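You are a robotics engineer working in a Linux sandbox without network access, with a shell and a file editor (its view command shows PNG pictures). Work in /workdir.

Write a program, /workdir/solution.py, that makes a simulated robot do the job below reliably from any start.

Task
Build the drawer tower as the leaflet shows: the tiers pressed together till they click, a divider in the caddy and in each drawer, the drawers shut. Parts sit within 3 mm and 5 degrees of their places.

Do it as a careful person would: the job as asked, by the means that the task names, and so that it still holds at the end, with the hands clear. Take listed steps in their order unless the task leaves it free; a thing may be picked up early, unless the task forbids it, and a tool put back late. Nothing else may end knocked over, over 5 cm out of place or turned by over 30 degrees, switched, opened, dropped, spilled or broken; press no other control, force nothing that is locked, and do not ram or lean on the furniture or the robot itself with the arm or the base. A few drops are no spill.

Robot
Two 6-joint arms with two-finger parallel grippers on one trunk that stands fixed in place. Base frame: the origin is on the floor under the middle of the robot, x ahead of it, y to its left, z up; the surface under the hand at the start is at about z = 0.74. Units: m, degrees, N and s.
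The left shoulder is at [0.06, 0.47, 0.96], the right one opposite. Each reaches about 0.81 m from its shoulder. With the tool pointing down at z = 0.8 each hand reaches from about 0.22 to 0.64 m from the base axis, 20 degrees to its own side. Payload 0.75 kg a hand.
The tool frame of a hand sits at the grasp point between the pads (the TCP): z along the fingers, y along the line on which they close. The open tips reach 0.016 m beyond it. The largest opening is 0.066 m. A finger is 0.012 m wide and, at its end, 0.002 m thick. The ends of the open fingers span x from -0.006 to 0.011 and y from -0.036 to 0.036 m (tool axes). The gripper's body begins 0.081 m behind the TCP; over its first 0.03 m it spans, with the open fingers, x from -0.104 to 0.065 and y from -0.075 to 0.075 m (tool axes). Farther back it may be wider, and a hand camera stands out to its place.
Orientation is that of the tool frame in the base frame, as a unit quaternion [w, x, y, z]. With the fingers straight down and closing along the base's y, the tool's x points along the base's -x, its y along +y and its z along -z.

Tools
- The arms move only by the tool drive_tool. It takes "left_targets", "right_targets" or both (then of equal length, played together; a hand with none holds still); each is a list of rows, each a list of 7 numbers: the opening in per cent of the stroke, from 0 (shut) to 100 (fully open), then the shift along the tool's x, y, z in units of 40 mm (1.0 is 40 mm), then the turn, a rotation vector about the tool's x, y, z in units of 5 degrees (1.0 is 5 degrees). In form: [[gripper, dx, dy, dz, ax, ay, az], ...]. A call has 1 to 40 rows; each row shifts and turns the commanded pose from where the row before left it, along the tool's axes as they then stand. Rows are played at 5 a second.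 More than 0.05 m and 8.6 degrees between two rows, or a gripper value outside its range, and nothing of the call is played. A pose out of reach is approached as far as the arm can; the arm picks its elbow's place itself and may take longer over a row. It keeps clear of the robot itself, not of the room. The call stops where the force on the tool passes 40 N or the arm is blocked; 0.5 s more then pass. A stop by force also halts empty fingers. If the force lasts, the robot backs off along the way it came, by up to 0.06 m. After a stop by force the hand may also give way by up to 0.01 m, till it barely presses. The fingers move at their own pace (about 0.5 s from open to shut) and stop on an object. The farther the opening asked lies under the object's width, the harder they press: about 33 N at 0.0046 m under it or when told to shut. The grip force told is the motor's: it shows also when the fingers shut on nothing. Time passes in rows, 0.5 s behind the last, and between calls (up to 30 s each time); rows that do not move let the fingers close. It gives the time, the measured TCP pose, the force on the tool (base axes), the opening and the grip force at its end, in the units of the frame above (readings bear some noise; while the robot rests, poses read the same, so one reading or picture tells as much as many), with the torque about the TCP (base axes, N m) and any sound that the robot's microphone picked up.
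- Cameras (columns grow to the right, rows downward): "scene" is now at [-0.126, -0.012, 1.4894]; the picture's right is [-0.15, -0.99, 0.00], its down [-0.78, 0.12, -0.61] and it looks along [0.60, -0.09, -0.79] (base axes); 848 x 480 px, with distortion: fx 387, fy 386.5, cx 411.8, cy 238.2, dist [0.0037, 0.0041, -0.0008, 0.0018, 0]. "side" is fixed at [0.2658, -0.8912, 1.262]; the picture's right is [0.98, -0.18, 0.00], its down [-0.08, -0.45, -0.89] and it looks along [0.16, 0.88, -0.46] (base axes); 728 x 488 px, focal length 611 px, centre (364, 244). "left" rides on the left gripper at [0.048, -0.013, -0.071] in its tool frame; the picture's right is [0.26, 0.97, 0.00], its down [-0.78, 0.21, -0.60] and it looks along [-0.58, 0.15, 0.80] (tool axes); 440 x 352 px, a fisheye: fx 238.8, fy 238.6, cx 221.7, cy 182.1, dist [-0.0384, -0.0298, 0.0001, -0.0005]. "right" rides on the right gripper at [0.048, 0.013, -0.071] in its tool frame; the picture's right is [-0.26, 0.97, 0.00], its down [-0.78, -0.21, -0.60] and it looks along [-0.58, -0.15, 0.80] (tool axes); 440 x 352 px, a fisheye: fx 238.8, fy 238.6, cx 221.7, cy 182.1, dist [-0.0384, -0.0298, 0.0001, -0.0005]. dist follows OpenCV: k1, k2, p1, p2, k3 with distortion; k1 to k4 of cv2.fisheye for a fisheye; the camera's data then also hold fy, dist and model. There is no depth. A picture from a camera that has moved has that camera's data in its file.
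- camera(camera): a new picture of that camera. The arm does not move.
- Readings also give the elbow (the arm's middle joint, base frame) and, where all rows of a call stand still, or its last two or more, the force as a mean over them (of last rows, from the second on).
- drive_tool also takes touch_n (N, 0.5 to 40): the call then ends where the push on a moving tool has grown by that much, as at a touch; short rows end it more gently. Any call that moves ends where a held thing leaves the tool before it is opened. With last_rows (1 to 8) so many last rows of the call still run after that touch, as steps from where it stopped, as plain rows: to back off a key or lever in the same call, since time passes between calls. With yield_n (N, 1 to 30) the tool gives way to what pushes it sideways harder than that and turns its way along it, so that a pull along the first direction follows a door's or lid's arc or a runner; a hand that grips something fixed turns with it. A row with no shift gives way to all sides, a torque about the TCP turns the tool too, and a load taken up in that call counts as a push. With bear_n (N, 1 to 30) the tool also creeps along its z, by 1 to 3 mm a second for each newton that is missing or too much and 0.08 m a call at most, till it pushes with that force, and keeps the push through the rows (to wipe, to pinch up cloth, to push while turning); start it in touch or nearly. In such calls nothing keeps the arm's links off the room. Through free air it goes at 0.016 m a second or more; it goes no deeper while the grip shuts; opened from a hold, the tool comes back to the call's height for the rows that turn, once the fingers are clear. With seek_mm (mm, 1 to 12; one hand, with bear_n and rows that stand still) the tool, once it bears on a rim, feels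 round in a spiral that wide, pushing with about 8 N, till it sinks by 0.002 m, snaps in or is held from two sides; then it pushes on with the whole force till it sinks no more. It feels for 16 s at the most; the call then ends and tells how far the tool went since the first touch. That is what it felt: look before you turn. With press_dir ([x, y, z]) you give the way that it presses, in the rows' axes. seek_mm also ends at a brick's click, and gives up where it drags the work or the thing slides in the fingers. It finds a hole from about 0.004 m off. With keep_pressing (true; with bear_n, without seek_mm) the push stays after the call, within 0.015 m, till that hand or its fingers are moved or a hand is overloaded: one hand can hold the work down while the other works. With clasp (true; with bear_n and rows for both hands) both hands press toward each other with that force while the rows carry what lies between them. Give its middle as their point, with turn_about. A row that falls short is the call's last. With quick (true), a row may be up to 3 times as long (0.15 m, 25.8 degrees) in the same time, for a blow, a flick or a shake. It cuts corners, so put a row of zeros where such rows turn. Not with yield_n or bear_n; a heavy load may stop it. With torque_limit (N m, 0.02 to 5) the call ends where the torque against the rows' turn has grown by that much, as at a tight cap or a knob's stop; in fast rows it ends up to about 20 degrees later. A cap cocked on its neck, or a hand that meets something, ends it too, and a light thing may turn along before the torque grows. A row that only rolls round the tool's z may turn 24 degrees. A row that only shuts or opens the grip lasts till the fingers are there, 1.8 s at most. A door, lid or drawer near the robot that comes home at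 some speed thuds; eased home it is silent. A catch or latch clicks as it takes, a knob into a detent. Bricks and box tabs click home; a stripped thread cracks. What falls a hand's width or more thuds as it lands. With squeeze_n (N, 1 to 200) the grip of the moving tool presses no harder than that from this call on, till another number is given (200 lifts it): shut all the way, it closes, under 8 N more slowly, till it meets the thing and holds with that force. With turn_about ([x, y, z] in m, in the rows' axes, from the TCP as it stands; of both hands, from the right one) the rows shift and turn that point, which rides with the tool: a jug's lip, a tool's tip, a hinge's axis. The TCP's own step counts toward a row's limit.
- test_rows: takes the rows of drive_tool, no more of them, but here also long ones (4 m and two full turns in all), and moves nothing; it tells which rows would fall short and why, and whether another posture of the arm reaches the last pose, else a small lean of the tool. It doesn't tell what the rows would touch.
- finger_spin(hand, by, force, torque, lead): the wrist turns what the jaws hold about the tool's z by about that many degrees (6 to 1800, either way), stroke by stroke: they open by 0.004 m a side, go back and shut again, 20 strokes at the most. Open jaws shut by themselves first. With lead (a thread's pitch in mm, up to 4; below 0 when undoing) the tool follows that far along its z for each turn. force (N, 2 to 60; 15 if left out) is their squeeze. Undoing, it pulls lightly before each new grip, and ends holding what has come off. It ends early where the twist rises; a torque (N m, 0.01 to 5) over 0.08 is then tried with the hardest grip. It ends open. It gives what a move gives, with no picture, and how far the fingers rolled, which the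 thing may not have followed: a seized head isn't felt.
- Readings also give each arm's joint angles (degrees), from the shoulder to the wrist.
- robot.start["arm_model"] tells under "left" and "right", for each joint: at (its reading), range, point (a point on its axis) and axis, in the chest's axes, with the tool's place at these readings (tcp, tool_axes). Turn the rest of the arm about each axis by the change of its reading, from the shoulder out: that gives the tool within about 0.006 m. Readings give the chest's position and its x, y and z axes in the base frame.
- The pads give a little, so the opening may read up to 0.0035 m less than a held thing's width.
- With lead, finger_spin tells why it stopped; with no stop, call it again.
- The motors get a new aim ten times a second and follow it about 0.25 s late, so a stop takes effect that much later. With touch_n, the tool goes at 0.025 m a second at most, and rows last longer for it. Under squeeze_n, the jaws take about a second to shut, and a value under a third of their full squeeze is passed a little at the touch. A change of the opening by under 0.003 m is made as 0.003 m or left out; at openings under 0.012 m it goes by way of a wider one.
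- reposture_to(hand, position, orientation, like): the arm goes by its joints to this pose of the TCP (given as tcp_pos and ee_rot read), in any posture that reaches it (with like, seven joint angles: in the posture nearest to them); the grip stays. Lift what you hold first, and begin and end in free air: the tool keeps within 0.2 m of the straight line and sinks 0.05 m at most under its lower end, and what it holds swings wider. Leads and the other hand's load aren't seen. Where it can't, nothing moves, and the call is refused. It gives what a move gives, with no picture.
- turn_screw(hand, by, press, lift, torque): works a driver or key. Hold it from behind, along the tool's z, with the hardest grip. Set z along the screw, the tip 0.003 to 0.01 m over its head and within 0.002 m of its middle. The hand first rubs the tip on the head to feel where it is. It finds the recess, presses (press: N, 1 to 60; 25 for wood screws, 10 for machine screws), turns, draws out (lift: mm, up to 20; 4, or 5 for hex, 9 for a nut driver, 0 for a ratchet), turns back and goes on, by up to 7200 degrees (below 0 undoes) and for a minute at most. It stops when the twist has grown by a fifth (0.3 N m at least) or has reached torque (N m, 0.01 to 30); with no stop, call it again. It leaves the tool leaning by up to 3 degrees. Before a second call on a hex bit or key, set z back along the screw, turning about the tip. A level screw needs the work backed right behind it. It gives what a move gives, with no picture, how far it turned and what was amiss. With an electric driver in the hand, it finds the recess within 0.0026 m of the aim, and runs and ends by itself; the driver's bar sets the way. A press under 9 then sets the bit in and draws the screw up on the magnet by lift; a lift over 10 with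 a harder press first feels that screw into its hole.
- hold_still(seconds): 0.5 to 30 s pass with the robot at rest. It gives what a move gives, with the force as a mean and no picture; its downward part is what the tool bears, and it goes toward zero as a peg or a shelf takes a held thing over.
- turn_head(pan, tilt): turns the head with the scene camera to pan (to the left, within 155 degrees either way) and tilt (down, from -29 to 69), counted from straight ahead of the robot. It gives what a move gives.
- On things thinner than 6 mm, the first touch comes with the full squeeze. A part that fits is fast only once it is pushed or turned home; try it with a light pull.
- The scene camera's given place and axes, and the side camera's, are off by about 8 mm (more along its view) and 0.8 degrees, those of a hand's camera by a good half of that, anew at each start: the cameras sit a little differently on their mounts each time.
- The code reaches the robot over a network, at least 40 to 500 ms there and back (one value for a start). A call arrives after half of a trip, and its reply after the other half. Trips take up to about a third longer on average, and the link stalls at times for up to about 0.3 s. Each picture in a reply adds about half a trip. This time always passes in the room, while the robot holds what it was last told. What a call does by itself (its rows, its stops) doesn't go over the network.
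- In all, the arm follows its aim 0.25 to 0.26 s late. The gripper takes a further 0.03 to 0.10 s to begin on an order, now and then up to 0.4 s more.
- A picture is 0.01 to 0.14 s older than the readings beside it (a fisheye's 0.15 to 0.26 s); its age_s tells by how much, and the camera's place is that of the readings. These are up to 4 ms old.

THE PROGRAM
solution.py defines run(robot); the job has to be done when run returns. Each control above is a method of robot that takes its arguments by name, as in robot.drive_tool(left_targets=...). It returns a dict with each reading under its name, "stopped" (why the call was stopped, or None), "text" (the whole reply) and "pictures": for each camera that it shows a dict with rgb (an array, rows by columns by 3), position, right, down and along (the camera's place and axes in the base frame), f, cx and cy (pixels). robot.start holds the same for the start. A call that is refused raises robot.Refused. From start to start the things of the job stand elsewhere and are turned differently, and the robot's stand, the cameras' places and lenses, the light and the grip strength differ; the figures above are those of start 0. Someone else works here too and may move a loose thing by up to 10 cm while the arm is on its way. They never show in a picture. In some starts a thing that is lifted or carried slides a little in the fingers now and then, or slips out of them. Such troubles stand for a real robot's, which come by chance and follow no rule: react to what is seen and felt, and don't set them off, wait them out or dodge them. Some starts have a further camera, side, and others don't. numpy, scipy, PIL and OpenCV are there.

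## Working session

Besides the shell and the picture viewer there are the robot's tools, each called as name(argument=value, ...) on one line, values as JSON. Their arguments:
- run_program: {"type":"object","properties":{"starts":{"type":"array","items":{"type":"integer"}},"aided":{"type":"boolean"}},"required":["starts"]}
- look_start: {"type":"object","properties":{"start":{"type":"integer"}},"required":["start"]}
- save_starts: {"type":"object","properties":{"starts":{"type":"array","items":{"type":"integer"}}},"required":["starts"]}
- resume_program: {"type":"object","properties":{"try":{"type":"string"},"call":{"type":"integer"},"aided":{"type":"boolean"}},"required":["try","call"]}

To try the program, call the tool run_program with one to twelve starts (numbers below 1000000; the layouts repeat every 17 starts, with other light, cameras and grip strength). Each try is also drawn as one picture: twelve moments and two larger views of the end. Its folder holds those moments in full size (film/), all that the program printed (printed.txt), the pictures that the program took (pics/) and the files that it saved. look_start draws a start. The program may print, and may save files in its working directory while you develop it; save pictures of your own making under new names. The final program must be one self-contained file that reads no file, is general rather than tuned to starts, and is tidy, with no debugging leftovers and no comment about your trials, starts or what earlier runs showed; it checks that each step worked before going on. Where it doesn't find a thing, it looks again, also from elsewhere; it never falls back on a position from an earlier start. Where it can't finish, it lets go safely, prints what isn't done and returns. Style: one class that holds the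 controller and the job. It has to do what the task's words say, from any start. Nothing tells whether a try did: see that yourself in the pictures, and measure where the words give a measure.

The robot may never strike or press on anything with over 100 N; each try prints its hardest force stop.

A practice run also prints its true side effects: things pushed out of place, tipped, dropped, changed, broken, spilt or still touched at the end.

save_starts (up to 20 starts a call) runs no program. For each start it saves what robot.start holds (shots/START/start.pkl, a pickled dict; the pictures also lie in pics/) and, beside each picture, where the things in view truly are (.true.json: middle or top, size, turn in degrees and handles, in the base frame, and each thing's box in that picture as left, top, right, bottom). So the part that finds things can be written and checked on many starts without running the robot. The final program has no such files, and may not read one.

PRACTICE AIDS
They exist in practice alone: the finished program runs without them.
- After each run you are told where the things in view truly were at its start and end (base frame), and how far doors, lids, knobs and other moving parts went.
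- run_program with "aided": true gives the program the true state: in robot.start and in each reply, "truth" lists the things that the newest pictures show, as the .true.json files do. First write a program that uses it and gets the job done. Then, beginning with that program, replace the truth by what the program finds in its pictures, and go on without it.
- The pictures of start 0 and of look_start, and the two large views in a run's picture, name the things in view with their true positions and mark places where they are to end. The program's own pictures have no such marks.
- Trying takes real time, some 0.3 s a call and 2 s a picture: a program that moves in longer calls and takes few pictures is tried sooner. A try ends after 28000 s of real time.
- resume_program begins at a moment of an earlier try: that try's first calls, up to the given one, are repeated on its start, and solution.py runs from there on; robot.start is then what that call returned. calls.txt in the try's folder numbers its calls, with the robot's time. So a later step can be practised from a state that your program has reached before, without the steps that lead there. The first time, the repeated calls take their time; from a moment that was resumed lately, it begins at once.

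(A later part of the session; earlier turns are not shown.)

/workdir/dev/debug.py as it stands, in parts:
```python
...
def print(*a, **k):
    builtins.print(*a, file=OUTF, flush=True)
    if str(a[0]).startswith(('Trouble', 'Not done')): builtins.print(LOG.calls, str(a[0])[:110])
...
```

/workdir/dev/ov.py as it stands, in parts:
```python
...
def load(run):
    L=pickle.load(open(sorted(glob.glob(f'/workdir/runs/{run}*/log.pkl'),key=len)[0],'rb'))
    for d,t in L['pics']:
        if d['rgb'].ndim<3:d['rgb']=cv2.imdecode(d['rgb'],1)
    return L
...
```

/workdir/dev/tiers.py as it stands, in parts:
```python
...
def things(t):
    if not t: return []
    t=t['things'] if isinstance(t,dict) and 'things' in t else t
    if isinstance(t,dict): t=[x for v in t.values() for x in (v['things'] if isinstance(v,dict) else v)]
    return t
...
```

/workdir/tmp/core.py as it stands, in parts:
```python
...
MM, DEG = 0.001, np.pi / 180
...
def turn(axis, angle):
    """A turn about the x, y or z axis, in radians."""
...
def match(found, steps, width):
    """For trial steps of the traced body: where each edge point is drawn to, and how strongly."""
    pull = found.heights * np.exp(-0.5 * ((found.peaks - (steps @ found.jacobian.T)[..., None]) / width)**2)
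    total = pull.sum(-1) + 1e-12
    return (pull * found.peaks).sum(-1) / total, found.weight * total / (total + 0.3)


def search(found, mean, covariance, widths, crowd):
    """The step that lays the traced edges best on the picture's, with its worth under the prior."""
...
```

```bash
cd /workdir; python dev/ov.py 035_start71 118 121 219 223 >/dev/null; cat dev/src/2_vision.py | sed -n 1,200p
```

```text
# ---------------------------------------------------------------- vision

TAPS = np.arange(-10, 10.1, 0.5)
BLUR = 1.1
HUE = np.float32([[0.12, 0], [0.12, -4], [0.12, 4]])  # mostly blue against green, in which the dividers stand out
RANDOM = np.random.default_rng(0)


def prepare(data):
    """A picture with its lens, and a mask of where the robot's own black parts fill it."""
    rgb = np.asarray(data['rgb'], np.float32)
    smooth = cv2.GaussianBlur(rgb, (0, 0), 1.0)
    bright = smooth.max(2)
    level = np.percentile(bright, 70)
    dark = (bright < 0.42 * level) & (bright - smooth.min(2) < 0.12 * level)
    blind = cv2.dilate(cv2.morphologyEx(dark.astype(np.uint8), cv2.MORPH_OPEN, np.ones((7, 7))), np.ones((7, 7)))
    blind[:4] = blind[-4:] = blind[:, :4] = blind[:, -4:] = 1
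    axes = Rotation.from_matrix(np.array([data['right'], data['down'], data['along']]).T).as_matrix()
    return Record(rgb=rgb, smooth=smooth, level=level, blind=blind, read=pose(axes, data['position']),
                  focal=np.array([data['f'], data.get('fy', data['f'])]), centre=np.array([data['cx'], data['cy']]),
                  dist=np.asarray(data.get('dist', np.zeros(5)), float), fisheye=data.get('model') == 'fisheye')


def project(pic, points):
    """The pixels of points given in the camera's axes."""
    x, y, z = np.moveaxis(points, -1, 0)
    k = pic.dist
    if pic.fisheye:
        r = np.hypot(x, y) + 1e-12
        t = np.minimum(np.arctan2(r, z), 1.3)
        scale = t * (1 + t**2 * (k[0] + t**2 * (k[1] + t**2 * (k[2] + t**2 * k[3])))) / r
        u, v = x * scale, y * scale
    else:
        x, y = x / np.maximum(z, 1e-3), y / np.maximum(z, 1e-3)
        r2 = np.minimum(x * x + y * y, 3)
        scale = 1 + r2 * (k[0] + r2 * (k[1] + r2 * k[4]))
        u = x * scale + 2 * k[2] * x * y + k[3] * (r2 + 2 * x * x)
        v = y * scale + k[2] * (r2 + 2 * y * y) + 2 * k[3] * x * y
    return np.stack([u, v], -1) * pic.focal + pic.centre


def sample(image, uv):
    return cv2.remap(image, uv.astype(np.float32), None, cv2.INTER_LINEAR, borderMode=cv2.BORDER_REPLICATE)


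def in_sight(pic, uv):
    x, y = np.moveaxis(np.rint(uv).astype(int), -1, 0)
    return pic.blind[y.clip(0, len(pic.blind) - 1), x.clip(0, pic.blind.shape[1] - 1)] == 0


def visible_edges(pic, bodies, k):
    """The edge points of body k that the camera can see, of a plate only the outline.

    Bodies are (shape, pose in the camera's axes).
    """
    shape, T = bodies[k]
    facing = np.einsum('nsi,ni->ns', shape.sides, unit(inv(T)[:3, 3] - shape.points))
    points = apply(T, shape.points)
    shown = np.where(shape.concave, facing.min(1) > 0.05, facing.max(1) > 0.02) & (points[:, 2] > 0.01)
    keep = np.flatnonzero(shown & (facing.min(1) <= 0.02) if shape.plate else shown)
    for other, place in bodies:
        back = inv(place)
        keep = keep[~hides(other, back[:3, 3], apply(back, points[keep]))]
    points = points[keep]
    uv = project(pic, points)
    slope = np.stack([project(pic, points + d) - uv for d in np.eye(3) * 1e-5], -1) / 1e-5
    tangent = np.einsum('nij,nj->ni', slope, shape.along[keep] @ T[:3, :3].T) * shape.step
    return points, uv, slope, tangent, shape.concave[keep], shape.edge[keep] + 10000 * k, np.full(len(keep), k)


def trace(pic, bodies, count, reach):
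    """Searches across the edges of the first count bodies, up to reach pixels to either side.

    Each edge point is matched together with its nearest parallel neighbours, so that a thin rim counts as one
    feature. The other bodies only hide edges. Gives None if next to nothing is in sight.
    """
    points, uv, slope, tangent, concave, edge, body = map(
        np.concatenate, zip(*(visible_edges(pic, bodies, k) for k in range(len(bodies)))))
    length, tangent = np.linalg.norm(tangent, axis=1), unit(tangent)
    normal = tangent @ [[0, 1], [-1, 0]]
    own = np.flatnonzero((body < count) & in_sight(pic, uv))
    if len(own) < 8:
        return None
    cos, sin = tangent[own] @ tangent.T, normal[own] @ tangent.T
    sideways, across = (axis[own] @ uv.T - (axis[own] * uv[own]).sum(1)[:, None] for axis in (tangent, normal))
    across -= sideways * sin / np.where(abs(cos) > 0.9, cos, 1)
    near = (abs(cos) > 0.9) & (abs(sideways) < 0.6 * length) & (abs(across) < 6) & (edge[own, None] != edge)
    crowded = (near & (body >= count) & (abs(across) < 3.5)).any(1)
    near &= body < count
    steps = np.c_[np.where(near & (across < -0.3), across, -99).max(1), np.zeros(len(own)),
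                  np.where(near & (across > 0.3), across, 99).min(1)]
    there = abs(steps) < 50
    uv, normal, length = uv[own], normal[own], np.minimum(length[own], 8)
    weight = length / 6 / there.sum(1) * np.where(concave[own], 0.4, 1) * np.where(crowded, 0.25, 1)

    low, high = (steps * there).min(1)[:, None], (steps * there).max(1)[:, None]
    window = np.clip(np.minimum(TAPS - low, high - TAPS) / 2 + 2.5, 0, 1)
    basis = erf((TAPS[:, None] - steps[:, None]) / (BLUR * 2**0.5)) / 2 * there[:, None]
    for trend in (np.ones_like(window), TAPS - (low + high) / 2):
        share = np.einsum('nki,nk->ni', basis, trend * window) / (trend**2 * window).sum(1)[:, None]
        basis -= trend[..., None] * share[:, None]
    weighted = (basis * window[..., None]).transpose(0, 2, 1)
    filters = np.linalg.solve(np.linalg.cholesky(weighted @ basis + 0.03 * np.eye(3)), weighted).astype(np.float32)

    line = uv[:, None] + np.arange(-reach - 10, reach + 10.1, 0.5)[:, None] * normal[:, None]
    aside = (tangent[own] * length[:, None] / 3)[:, None]
    profile = sum(sample(pic.rgb, line + k * aside) for k in (-1, 0, 1)) / 3
    profile = profile @ HUE if bodies[0][0].plate else profile
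    slid = np.lib.stride_tricks.sliding_window_view(profile, len(TAPS), axis=1)
    energy = ((slid @ filters.transpose(0, 2, 1)[:, None])**2).sum((2, 3)) * in_sight(pic, line[:, 20:-20])
    around = cv2.dilate(energy, np.ones((1, 17)))
    score = energy / (around + (0.15 * pic.level)**2) * np.sqrt(energy / (around + 1e-6))
    a, b, c = energy[:, :-2], energy[:, 1:-1], energy[:, 2:]
    heights = score[:, 1:-1] * ((b > a) & (b >= c) & (a > 0) & (c > 0))
    best = np.argsort(-heights, axis=1)[:, :4]
    a, b, c, heights = (np.take_along_axis(v, best, 1) for v in (a, b, c, heights))
    peaks = (best + 1) / 2 - reach + 0.25 * np.clip((a - c) / np.minimum(a - 2 * b + c, -1e-9), -1, 1)

    root = bodies[0][1]
    pull = np.einsum('ni,nij->nj', normal, slope[own]) @ root[:3, :3]
    return Record(uv=uv, normal=normal, edge=edge[own], weight=weight, score=score, peaks=peaks, heights=heights,
                  reach=reach, jacobian=np.c_[pull, np.cross(apply(inv(root), points[own]), pull)])


def match(found, steps, width):
    """For trial steps of the traced body: where each edge point is drawn to, and how strongly."""
    pull = found.heights * np.exp(-0.5 * ((found.peaks - (steps @ found.jacobian.T)[..., None]) / width)**2)
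    total = pull.sum(-1) + 1e-12
    return (pull * found.peaks).sum(-1) / total, found.weight * total / (total + 0.3)


def search(found, mean, covariance, widths, crowd):
    """The step that lays the traced edges best on the picture's, with its worth under the prior."""
    J, prior = found.jacobian, np.linalg.inv(covariance)
    metric = (J.T * found.weight) @ J / found.weight.sum()

    def ranked(steps, score):
        k = np.rint((steps @ J.T + found.reach) * 2).astype(int) + 1
        value = np.pad(score, ((0, 0), (1, 1)))[np.arange(len(J)), k.clip(0, score.shape[1] + 1)] @ found.weight
        worth = value - 0.5 * (((steps - mean) @ prior) * (steps - mean)).sum(1)
        order = np.argsort(-worth)[:crowd // 15]
        return steps[order], worth[order[0]], value[order[0]]

    def drawn(steps, width):
        target, weight = match(found, steps, width)
        stiffness = (J.T * weight[:, None]) @ J / width**2 + prior
        return np.linalg.solve(stiffness, ((weight * target) @ J / width**2 + prior @ mean)[..., None])[..., 0]

    def scattered(size, width):
        return RANDOM.normal(size=(size, 6)) @ np.linalg.cholesky(np.linalg.inv(6 * metric / width**2 + prior)).T

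    steps = np.r_[np.zeros((1, 6)), scattered(2 * crowd, found.reach * 0.8)]
    for width in widths:
        bell = -0.5 * (np.arange(-5 * width, 5 * width + 1)[None] / 2 / width)**2
        score = np.exp(grey_dilation(np.log(found.score + 1e-6), structure=bell))
        steps = ranked(steps, score)[0]
        steps = ranked(np.r_[steps, np.repeat(steps, 15, 0) + scattered(15 * len(steps), width)], score)[0]
        steps = np.r_[steps, drawn(drawn(steps, width), width)]
    for width in (1.2, 1, 0.8, 0.7):
        steps = drawn(steps, width)
    steps, worth, value = ranked(steps, found.score)
    return steps[0], worth / (found.weight.sum() + 2), value / (found.weight.sum() + 2)


def locate(pic, group, others, guesses, covariance):
    """Fits a rigid group of parts, each (kind, pose in the first one's axes), from one or more guessed poses.

    Gives the best pose in the camera's axes, its score from 0 to 1, and what the edges alone tell about it.
    """
    def traced(T, reach, fine):
        close = fine and np.linalg.norm(T[:3, 3]) < 0.3
        bodies = [(kind.fine if close else kind.coarse, place)
                  for kind, place in [(kind, T @ local) for kind, local in group] + others]
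        return trace(pic, bodies, len(group), reach)

    def improved(fits, reach, widths, crowd, keep):
        better = []
        for fit in fits:
            found = traced(fit.T, reach, crowd > 300)
            if found:
                step, worth, score = search(found, gap(fit.T, fit.guess), covariance, widths, crowd)
                better.append(Record(T=nudge(fit.T, step), guess=fit.guess, worth=worth, score=score))
        return sorted(better, key=lambda fit: -fit.worth)[:keep]

    first = traced(guesses[0], 2, False)
    doubt = np.sqrt(((first.jacobian @ covariance) * first.jacobian).sum(1).mean()) if first else 10
    fits = [Record(T=T, guess=T) for T in guesses]
    if doubt > 9:
        draws = RANDOM.multivariate_normal(np.zeros(6), covariance, int(min(doubt**2 / 16, 40)))
        fits += [Record(T=nudge(T, step), guess=T) for T in guesses for step in draws]
    if doubt > 2.5 or len(fits) > 1:
        fits = improved(fits, int(np.clip(3 * doubt, 8, 22)), (4, 2, 1), 150, 4)
    fits = improved(fits, 10, (3, 2, 1), 600, 1)
    found = fits and traced(fits[0].T, 3, True)
    if not found:
        return None
    fit = fits[0]
    step, _, score = search(found, gap(fit.T, fit.guess), covariance, (), 15)
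```

View /workdir/tmp/ov.png

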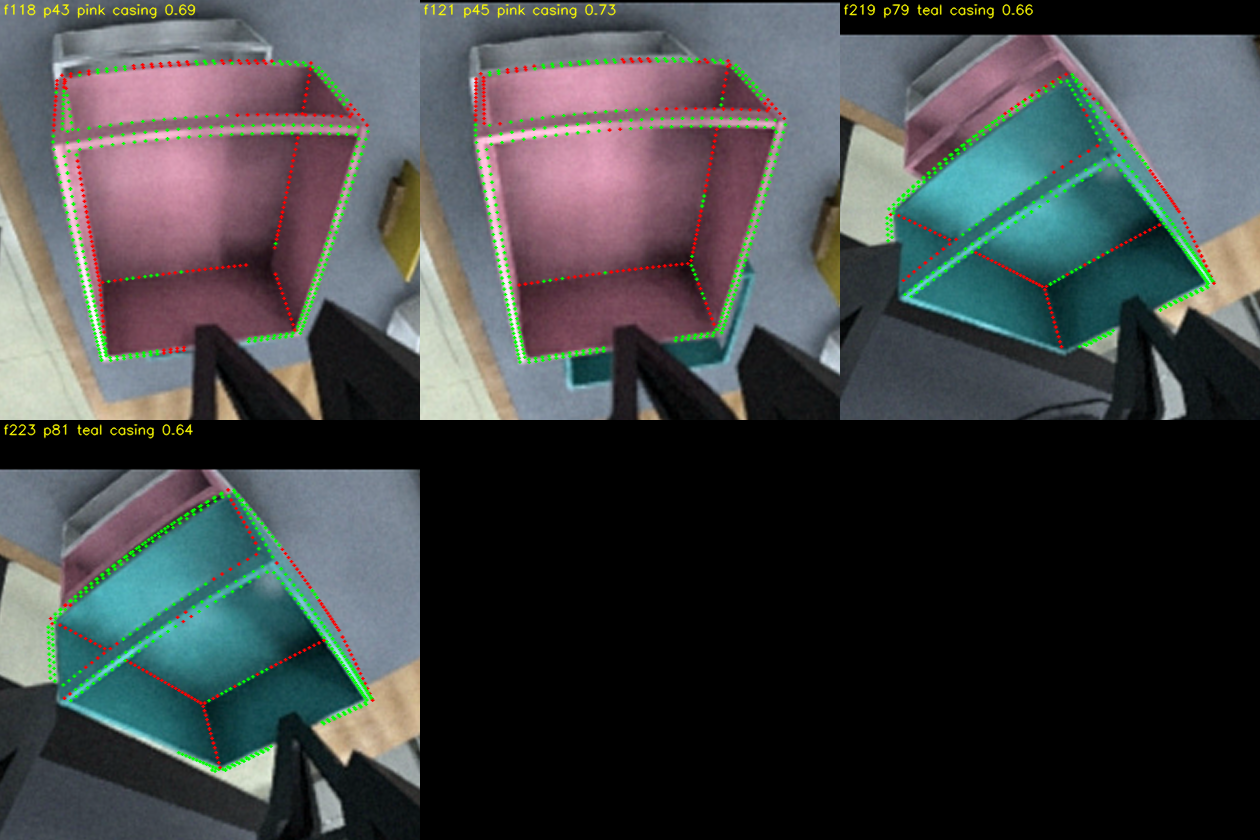

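```bash
cd /workdir; cat > dev/slides.py <<'EOF'
"""slides.py RUN..: first measured step of each held thing after its pick"""
import sys,re,numpy as np
for run in sys.argv[1:]:
    try: lines=open(f'runs/{run}/dbg.txt').read().split('\n')
    except Exception: continue
    out=[]
    for i,l in enumerate(lines):
        m=re.match(r"- c(\d+) pick \['([^']*)'",l)
        if not m: continue
        name=m.group(2);tag=name[0].upper() if 'divider' in name else name[0];c0=None;res='?'
        for x in lines[i+1:]:
            if ' pick ' in x or ' release ' in x: break
            if 'slipped' in x: res='SLIP';break
            k=re.match(r"  c(\d+) p\d+ f\d+ \w+ +"+name+r": (ok|NO).* s\d+ \[([^\]]*)\]",x)
            if k:
                if c0 and int(k.group(1))>c0+7:
                    z=float(k.group(3).split()[2]);res='NO' if k.group(2)=='NO' else f'{z:.0f}' if abs(z)>4 else '';break
                c0=int(k.group(1))
        out.append(tag+res)
    print(run,' '.join(out))
EOF
python dev/slides.py $(cd runs; ls -d 03[1345]_*)
```

```text
031_start0 wSLIP w? w? w? w?
031_start1 t? w? d P p d? d P-4 t t? t? t? d d P? P? P? P? P?
031_start11 t? w? d P p d PNO
031_start2 d? w? d P p t? d PNO
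031_start3 t? w? d d P p t? d P P P P P t t t? t? d P P c Y
031_start4 t? w? d P p t? d P t d PNO P? P? P? P?
033_start34 w? d11
033_start35 t? w? d P p t? d P t d? d PNO c Y
033_start36 d? w? d P p-5 d P-5 P? P? P? P? P? P?
033_start38 t? w? d P p d P t d P? P? P? P? P? P? P?
033_start39 t? w? dNO P p d P t d P c Y
033_start40 t? w? d P p dSLIP d-6 P t d P? P P c cNO Y
033_start41 t? w? d P p t d P t t d P c c Y
033_start43 w? t? d P p d P t t t d P c Y
033_start44 t? d? wSLIP w? d P p d P t d P c c Y
033_start45 t? w? d P p-6 d PNO tSLIP t t-4 t d-6 PNO
033_start46 d? w? d P p d d? PNO t d d PNO
033_start48 d? t? w? d? d d d d? d? p? t? d? d? d? d?
034_start51 w? d P p d P t d PNO c Y
034_start52 t? w? d d P p d P t d? d P c Y
034_start53 d? w? d P p p-6 t?
034_start54 t? w? d P p t? d P t d P cNO Y
034_start55 t? w? d P p t? d P t d PNO
034_start59 t? w? d P p d P t d P c Y
034_start61 t d? w? d P p p d P t d P c cNO cNO Y
034_start62 t? w? d P p d d? PNO t d PSLIP c? P? PNO P? P? P?
034_start63 d? w? d? d P p d d? PNO t d P c Y
034_start64 w? d P p p d P t d PNO c c c Y-7
034_start66 t? w? d P p t? d P t d PNO
034_start67 w? d P p d P t d P c c c c c Y
035_start68 w? p-5 p p t t t t c-5 c c-4 c
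035_start69 t? w? p p p t t t c c c
035_start71 t? w? p p p-12 p t-5 t-9 t t c c c-5
035_start73 t? w? p p p t t t t c c c
035_start75 t? w? p p-7 p p t t t c c c
035_start77 w? p p p t t t c c c
035_start79 t? w? p p p t t t c c c c
035_start81 w? p p
```

```bash
cd /workdir; cat > dev/drag.py <<'EOF'
"""drag.py RUN..: how far the lower tier moved during each stacking (tier axes)"""
import sys,re,pickle,numpy as np
sys.path.insert(0,'/workdir/dev');sys.path.insert(0,'/workdir/tmp')
from tiers import things
from core import *
np.set_printoptions(precision=0,suppress=True,linewidth=250)
for run in sys.argv[1:]:
    L=pickle.load(open(f'runs/{run}/log.pkl','rb'));M={c:r for c,n,k,r in L['moves']};lines=open(f'runs/{run}/dbg.txt').read().split('\n');out=[]
    for i,l in enumerate(lines):
        m=re.match(r"- c(\d+) release \['(\w+ casing|caddy)', '(\w+) casing",l)
        if not m:continue
        p=int(re.search(r' p(\d+) ',next(x for x in lines[i:] if ' p' in x and x.startswith('  c'))).group(1));c=int(m.group(1))
        def get(ks):
            for k in ks:
                for x in things(L['pics'][k][1]):
                    if x['name']==m.group(3)+' casing': return x
        a,b=get(range(p-1,0,-1)),get(range(p,min(p+4,len(L['pics']))))
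        if a and b: out.append(('RIM' if 'rim' in ' '.join(lines[i:i+4]) else '')+str(((np.array(b['centre'])-a['centre'])@turn('z',a['yaw']*DEG)[:3,:3]*1e3)[:2].round().astype(int))+'F'+'/'.join(f"{M[k]['right_force'][2]:.0f}" for k in (c-3,c-2,c-1,c)))
    print(run[9:],' '.join(out))
EOF
python dev/drag.py $(cd runs; ls -d 035_*) | sed -E 's/\[ +/[/g; s/ +/ /g'
```

```text
68 [2 3]F0/6/-2/8 [1 2]F2/2/-4/4 [1 1]F1/6/-3/8 RIM[2 4]F3/7/-2/6 [3 3]F3/-2/-4/2 [2 3]F4/4/-3/2 [2 4]F3/4/-3/1 [1 2]F-0/0/2/3 [2 2]F-2/-1/-4/2 RIM[3 2]F-3/1/2/11 [0 2]F-0/3/1/1
69 [2 2]F1/4/-3/4 [2 1]F1/2/-3/4 [1 0]F3/6/-3/4 [2 1]F-3/3/-0/6 [2 0]F3/2/1/5 [1 0]F-2/2/0/6 [2 2]F2/-0/-1/-2 [1 2]F0/-4/1/-0 [2 2]F-1/-1/-0/-0
71 [1 2]F1/3/-1/7 [2 2]F4/8/-1/7 RIM[-2 0]F9/15/4/13 [2 1]F-1/-2/-3/0 [0 1]F2/5/-1/3 RIM[-1 3]F14/19/11/17 [1 0]F0/6/-1/4 [3 0]F1/3/-1/2 [0 0]F3/-1/-1/-4 [3 2]F1/10/1/2 [1 1]F3/2/2/3
73 [2 3]F-4/-1/-4/1 [1 1]F1/-0/-5/2 [2 1]F3/6/-2/6 [0 0]F3/2/-1/5 [1 1]F2/6/-1/2 RIM[3 3]F4/9/-1/10 [1 2]F3/7/1/4 [2 3]F0/1/-0/-4 [2 2]F3/7/-0/-2 [2 3]F-1/-2/-0/1
75 [0 4]F-2/2/-5/-0 RIM[1 2]F-1/10/0/14 [1 2]F4/6/-2/5 [0 -1]F4/3/-4/1 [1 0]F3/0/-3/3 [1 2]F3/3/-2/-1 [1 2]F4/5/-3/0 [2 1]F2/-0/-0/-2 [0 0]F3/-0/1/-2 [1 3]F4/0/-1/-1
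77 [2 3]F1/6/-0/5 [3 0]F3/1/-1/3 [2 2]F4/2/0/7 [3 4]F-1/1/-4/1 [0 0]F-2/2/1/4 [3 4]F-1/0/-1/-1 [1 1]F0/-0/1/-0 [1 2]F1/4/2/0 [1 2]F-3/-1/1/-2
79 [1 2]F0/5/-2/3 [1 0]F-3/1/-4/-1 [0 0]F-0/-3/-3/2 [0 1]F2/-2/-0/3 [1 0]F-2/-1/0/3 [1 0]F-1/-1/1/4 RIM[2 2]F-4/-0/0/-2 [2 2]F-2/-6/1/-2 [0 1]F0/4/1/-1 [2 2]F-3/-4/1/-3
81 [3 4]F3/4/-4/2 [2 2]F2/4/-2/2
```

```bash
cd /workdir; sed -n 1,3p dev/prods.py; python dev/prods.py $(cd runs; ls -d 033_* 034_*) 2>&1 | cut -c1-230; sed -n 200,291p dev/src/2_vision.py
```

```text
import sys,re,pickle,numpy as np
sys.path.insert(0,'/workdir/dev');sys.path.insert(0,'/workdir/tmp')
from tiers import things
35 moved [51. -1.  0.] tip from [-63.  -3.   7.] to [ 5. 11. 36.] z-axis [-33. -43. -84.] y [  2.  89. -46.] [0.4 4.5 0.5] -0. F [3, -8, -6, -6, -5, -5, 4, -6]
36 moved [51.  0.  0.] tip from [-58.  -3.   1.] to [-2. -3.  3.] z-axis [-30. -36. -89.] y [ -4.  93. -36.] [5.7 3.1 0.7] 0.8 F [3, -7, -6, -5, -4, -4]
38 moved [42. -1.  0.] tip from [-59.  -2.   6.] to [-1. -4.  9.] z-axis [-27. -46. -84.] y [-96.  12.  25.] [ 1.2  1.  -1.2]  F [4, -8, -6, -5, -5, -4, -5]
40 moved [48. -0.  0.] tip from [-52.  -3.  -2.] to [ 5. -2.  2.] z-axis [-16. -22. -96.] y [-99.   6.  15.] [9.2 0.6 0.3] 0.1 F [3, -6, -6, -5, -3, -3, 2]
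44 moved [50. -1. -1.] tip from [-56.  -3.   5.] to [ 3. -2.  8.] z-axis [-26. -32. -91.] y [-96.   4.  26.] [-4.   3.5 -0.9]  F [3, -6, -6, -5, -3, -4, 4]
45 moved [54. -1.  1.] tip from [-61.  -7.   6.] to [-2. -8.  8.] z-axis [-34. -43. -83.] y [ -7.  90. -44.] [ 0.4  1.2 -0.7]  F [4, -7, -6, -6, -7, -5, -6]
45 moved [45.  0.  0.] tip from [-65.  -7.   7.] to [-5. -8. 10.] z-axis [-25. -67. -70.] y [-97.  12.  23.] [ 0.6  0.9 -2.5]  F [5, -9, -8, -7, -7, -7]
46 moved [49. -1.  0.] tip from [-60.  -2.   5.] to [-3. -2.  7.] z-axis [-37. -30. -88.] y [ -5.  95. -31.] [4.5 4.6 1. ] 0.1 F [4, -5, -6, -6, -5, -5]
46 moved [48. -0.  0.] tip from [-59.  -6.   9.] to [ 2. -7.  6.] z-axis [-22. -60. -77.] y [-97.   9.  21.] [4.1 5.1 0.5] 0.5 F [4, 4, -8, -8, -7, -7, -7]
51 moved [51.  1.  1.] tip from [-61.  -3.   6.] to [-3. -3.  7.] z-axis [-31. -36. -88.] y [ -4.  93. -37.] [ 2.1  6.5 -1.3]  F [4, -6, -7, -5, -6, -6]
52 moved [51. -1.  1.] tip from [-63.  -2.   7.] to [-5. -5. 10.] z-axis [-33. -43. -84.] y [  2.  88. -47.] [0.6 3.5 0.5] -0. F [5, -7, -6, -6, -5, -3, -5]
55 moved [42. -1.  0.] tip from [-61.  -4.   7.] to [-1. -4. 10.] z-axis [-28. -46. -84.] y [-96.  13.  25.] [ 0.5  1.2 -0.2]  F [4, -7, -7, -5, -6, -2]
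61 moved [47.  0.  0.] tip from [-59.  -3.   8.] to [ 1. -3. 10.] z-axis [-27. -32. -91.] y [-96.   5.  27.] [-2.9  2.7  0.6]  F [4, -6, -7, -5, -3, -3]
62 moved [43. -1.  0.] tip from [-66.  -3.  10.] to [-6. -4. 11.] z-axis [-36. -43. -83.] y [  6. -90.  44.] [-4.9 -1.7 -0.7]  F [4, -7, -6, -7, -8, -8]
62 moved [37. -0.  0.] tip from [-69.  -5.  13.] to [-10.  -5.  13.] z-axis [-36. -66. -65.] y [  6. -72.  69.] [-5.3 -1.7 -1. ]  F [6, -10, -9, -9, -7, -10]
Traceback (most recent call last):
  File "/workdir/dev/prods.py", line 18, in <module>
    k=P[:-2,0].argmax();a=P[:k,0].argmin()
                          ~~~~~~~~~~~~~~^^
ValueError: attempt to get argmin of an empty sequence
    step, _, score = search(found, gap(fit.T, fit.guess), covariance, (), 15)
    target, weight = match(found, step, 0.9)
    _, edge = np.unique(found.edge, return_inverse=True)
    model_error = 0.25 * MM * np.linalg.norm(found.jacobian[:, :3], axis=1)
    weight = weight / (0.5**2 + (0.35**2 + model_error**2) * np.bincount(edge, weight)[edge] / 2)
    J = found.jacobian.T * weight
    return Record(T=nudge(fit.T, step), score=score, size=found.weight.sum(), found=found, step=step,
                  information=J @ found.jacobian, evidence=J @ (target - found.jacobian @ step))


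def locate_fingertips(pic, mount, opening):
    """How far the fingertips lie, in the tool's axes, from where the camera's given mount puts them."""
    runs = (((30, 0, 0), (0, 0, 0), 10), ((0, 0, 0), (0, 1, 0), 6), ((0, 1, 1), (30, 1, 1), 12))
    points, along = [], []
    for side, (a, b, n) in itertools.product((-1, 1), runs):
        a, b = ((finger_edge(*end) + [0, opening / 2, 0]) * [1, side, 1] for end in (a, b))
        points += [a + (b - a) * (i + 0.5) / n for i in range(n)]
        along += [(b - a) * side] * n
    points, view = np.array(points), inv(mount)
    outward = unit(project(pic, apply(view, points + 0.01 * np.array(along))) - project(pic, apply(view, points)))
    outward = outward @ [[0, -1], [1, 0]]
    light = np.clip(pic.smooth.max(2) / pic.level, 0.2, 0.75)
    best = np.zeros(3)
    for scatter, width in ((6, 5), (2, 3), (1, 2), (0.4, 1.5), (0.15, 1.5)):
        trials = best + RANDOM.normal(size=(2000, 3)) * scatter * MM
        uv = project(pic, apply(view, points + trials[:, None]))
        contrast = (sample(light, uv + width * outward) - sample(light, uv - width * outward)).mean(1)
        best = trials[contrast.argmax()]
    return best, contrast.max()


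CELL = 3 * MM
GROUND = np.stack(np.meshgrid(np.arange(0.12, 0.85, CELL), np.arange(-0.66, 0.66, CELL), indexing='ij'), -1)


def over(board, margin):
    """Tells which cells of the ground lie over the board, that far inside its border."""
    return (abs((GROUND - board[:2, 3]) @ board[:2, :2]) < BOARD - margin).all(-1)


def colour_map(pic, camera, height, board):
    """The picture laid on a level plane, as colours against the grey of the board; NaN where it shows nothing."""
    points = apply(inv(camera), np.dstack([GROUND, np.full(GROUND.shape[:2], height)]))
    uv = project(pic, points)
    shown = (unit(points)[..., 2] > 0.5) & ((uv > 0) & (uv < pic.blind.shape[::-1])).all(-1)
    seen = np.log(sample(pic.smooth, uv) + 6)
    seen -= np.median(seen[shown & in_sight(pic, uv) & over(board, np.array([0.12, 0.06]))], 0)
    seen[~shown] = np.nan
    return np.dstack([seen.mean(2), seen[..., 0] - seen[..., 1], seen[..., 2] - seen[..., 1]])


def coloured(colours, ranges):
    low, high = np.array(ranges).T
    return ((colours > low) & (colours < high)).all(-1).astype(np.float32)


def blobs(mask, radius, count):
    """The places where a mask has patches of about that radius, the clearest first."""
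    inner, outer = (cv2.GaussianBlur(mask, (0, 0), k * radius / CELL) for k in (0.55, 1.2))
    reach = np.minimum(*(np.linalg.norm(GROUND - SHOULDER[hand][:2], axis=-1) for hand in HANDS))
    strength, places = (inner - outer) * (reach < 0.8), []
    while len(places) < count and strength.max() > 0.06:
        places.append(GROUND[np.unravel_index(strength.argmax(), strength.shape)])
        strength[np.linalg.norm(GROUND - places[-1], axis=-1) < 1.6 * radius] = 0
    return places


def find_board(pic, camera):
    """The board's pose: the rectangle of its size that has grey inside its border and wood outside."""
    colours = colour_map(pic, camera, BOARD_TOP, shift(0.43) @ turn('z', -np.pi / 2))
    grey = coloured(colours, ((-0.4, 0.2), (-0.08, 0.08), (-0.08, 0.08)))
    wood = coloured(colours, ((-0.6, 0.6), (0.14, 0.4), (-0.55, -0.2)))
    offsets = np.stack(np.meshgrid(*[np.arange(-136, 137) * CELL] * 2, indexing='ij'), -1)
    best = (-np.inf, None)
    for angle in np.arange(-120, -59, 1.5) * DEG:
        outside = (abs(offsets @ turn('z', angle)[:2, :2]) - BOARD).max(-1)
        kernel = ((outside < 0) & (outside > -0.03)) * 1.0 - ((outside > 0) & (outside < 0.015))
        fit = cv2.filter2D(grey - wood, -1, kernel, borderType=cv2.BORDER_CONSTANT)
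        if fit.max() > best[0]:
            best = fit.max(), shift(*GROUND[np.unravel_index(fit.argmax(), fit.shape)], BOARD_TOP) @ turn('z', angle)
    return best[1]


def strips(mask):
    """The middles and headings of a mask's long patches, the largest first."""
    count, labels = cv2.connectedComponents(mask.astype(np.uint8))
    found = []
    for patch in sorted((GROUND[labels == k] for k in range(1, count)), key=len, reverse=True):
        if len(patch) > 25:
            along = np.linalg.eigh(np.cov(patch.T))[1][:, 1]
            found.append((patch.mean(0), np.arctan2(along[1], along[0])))
    return found
```

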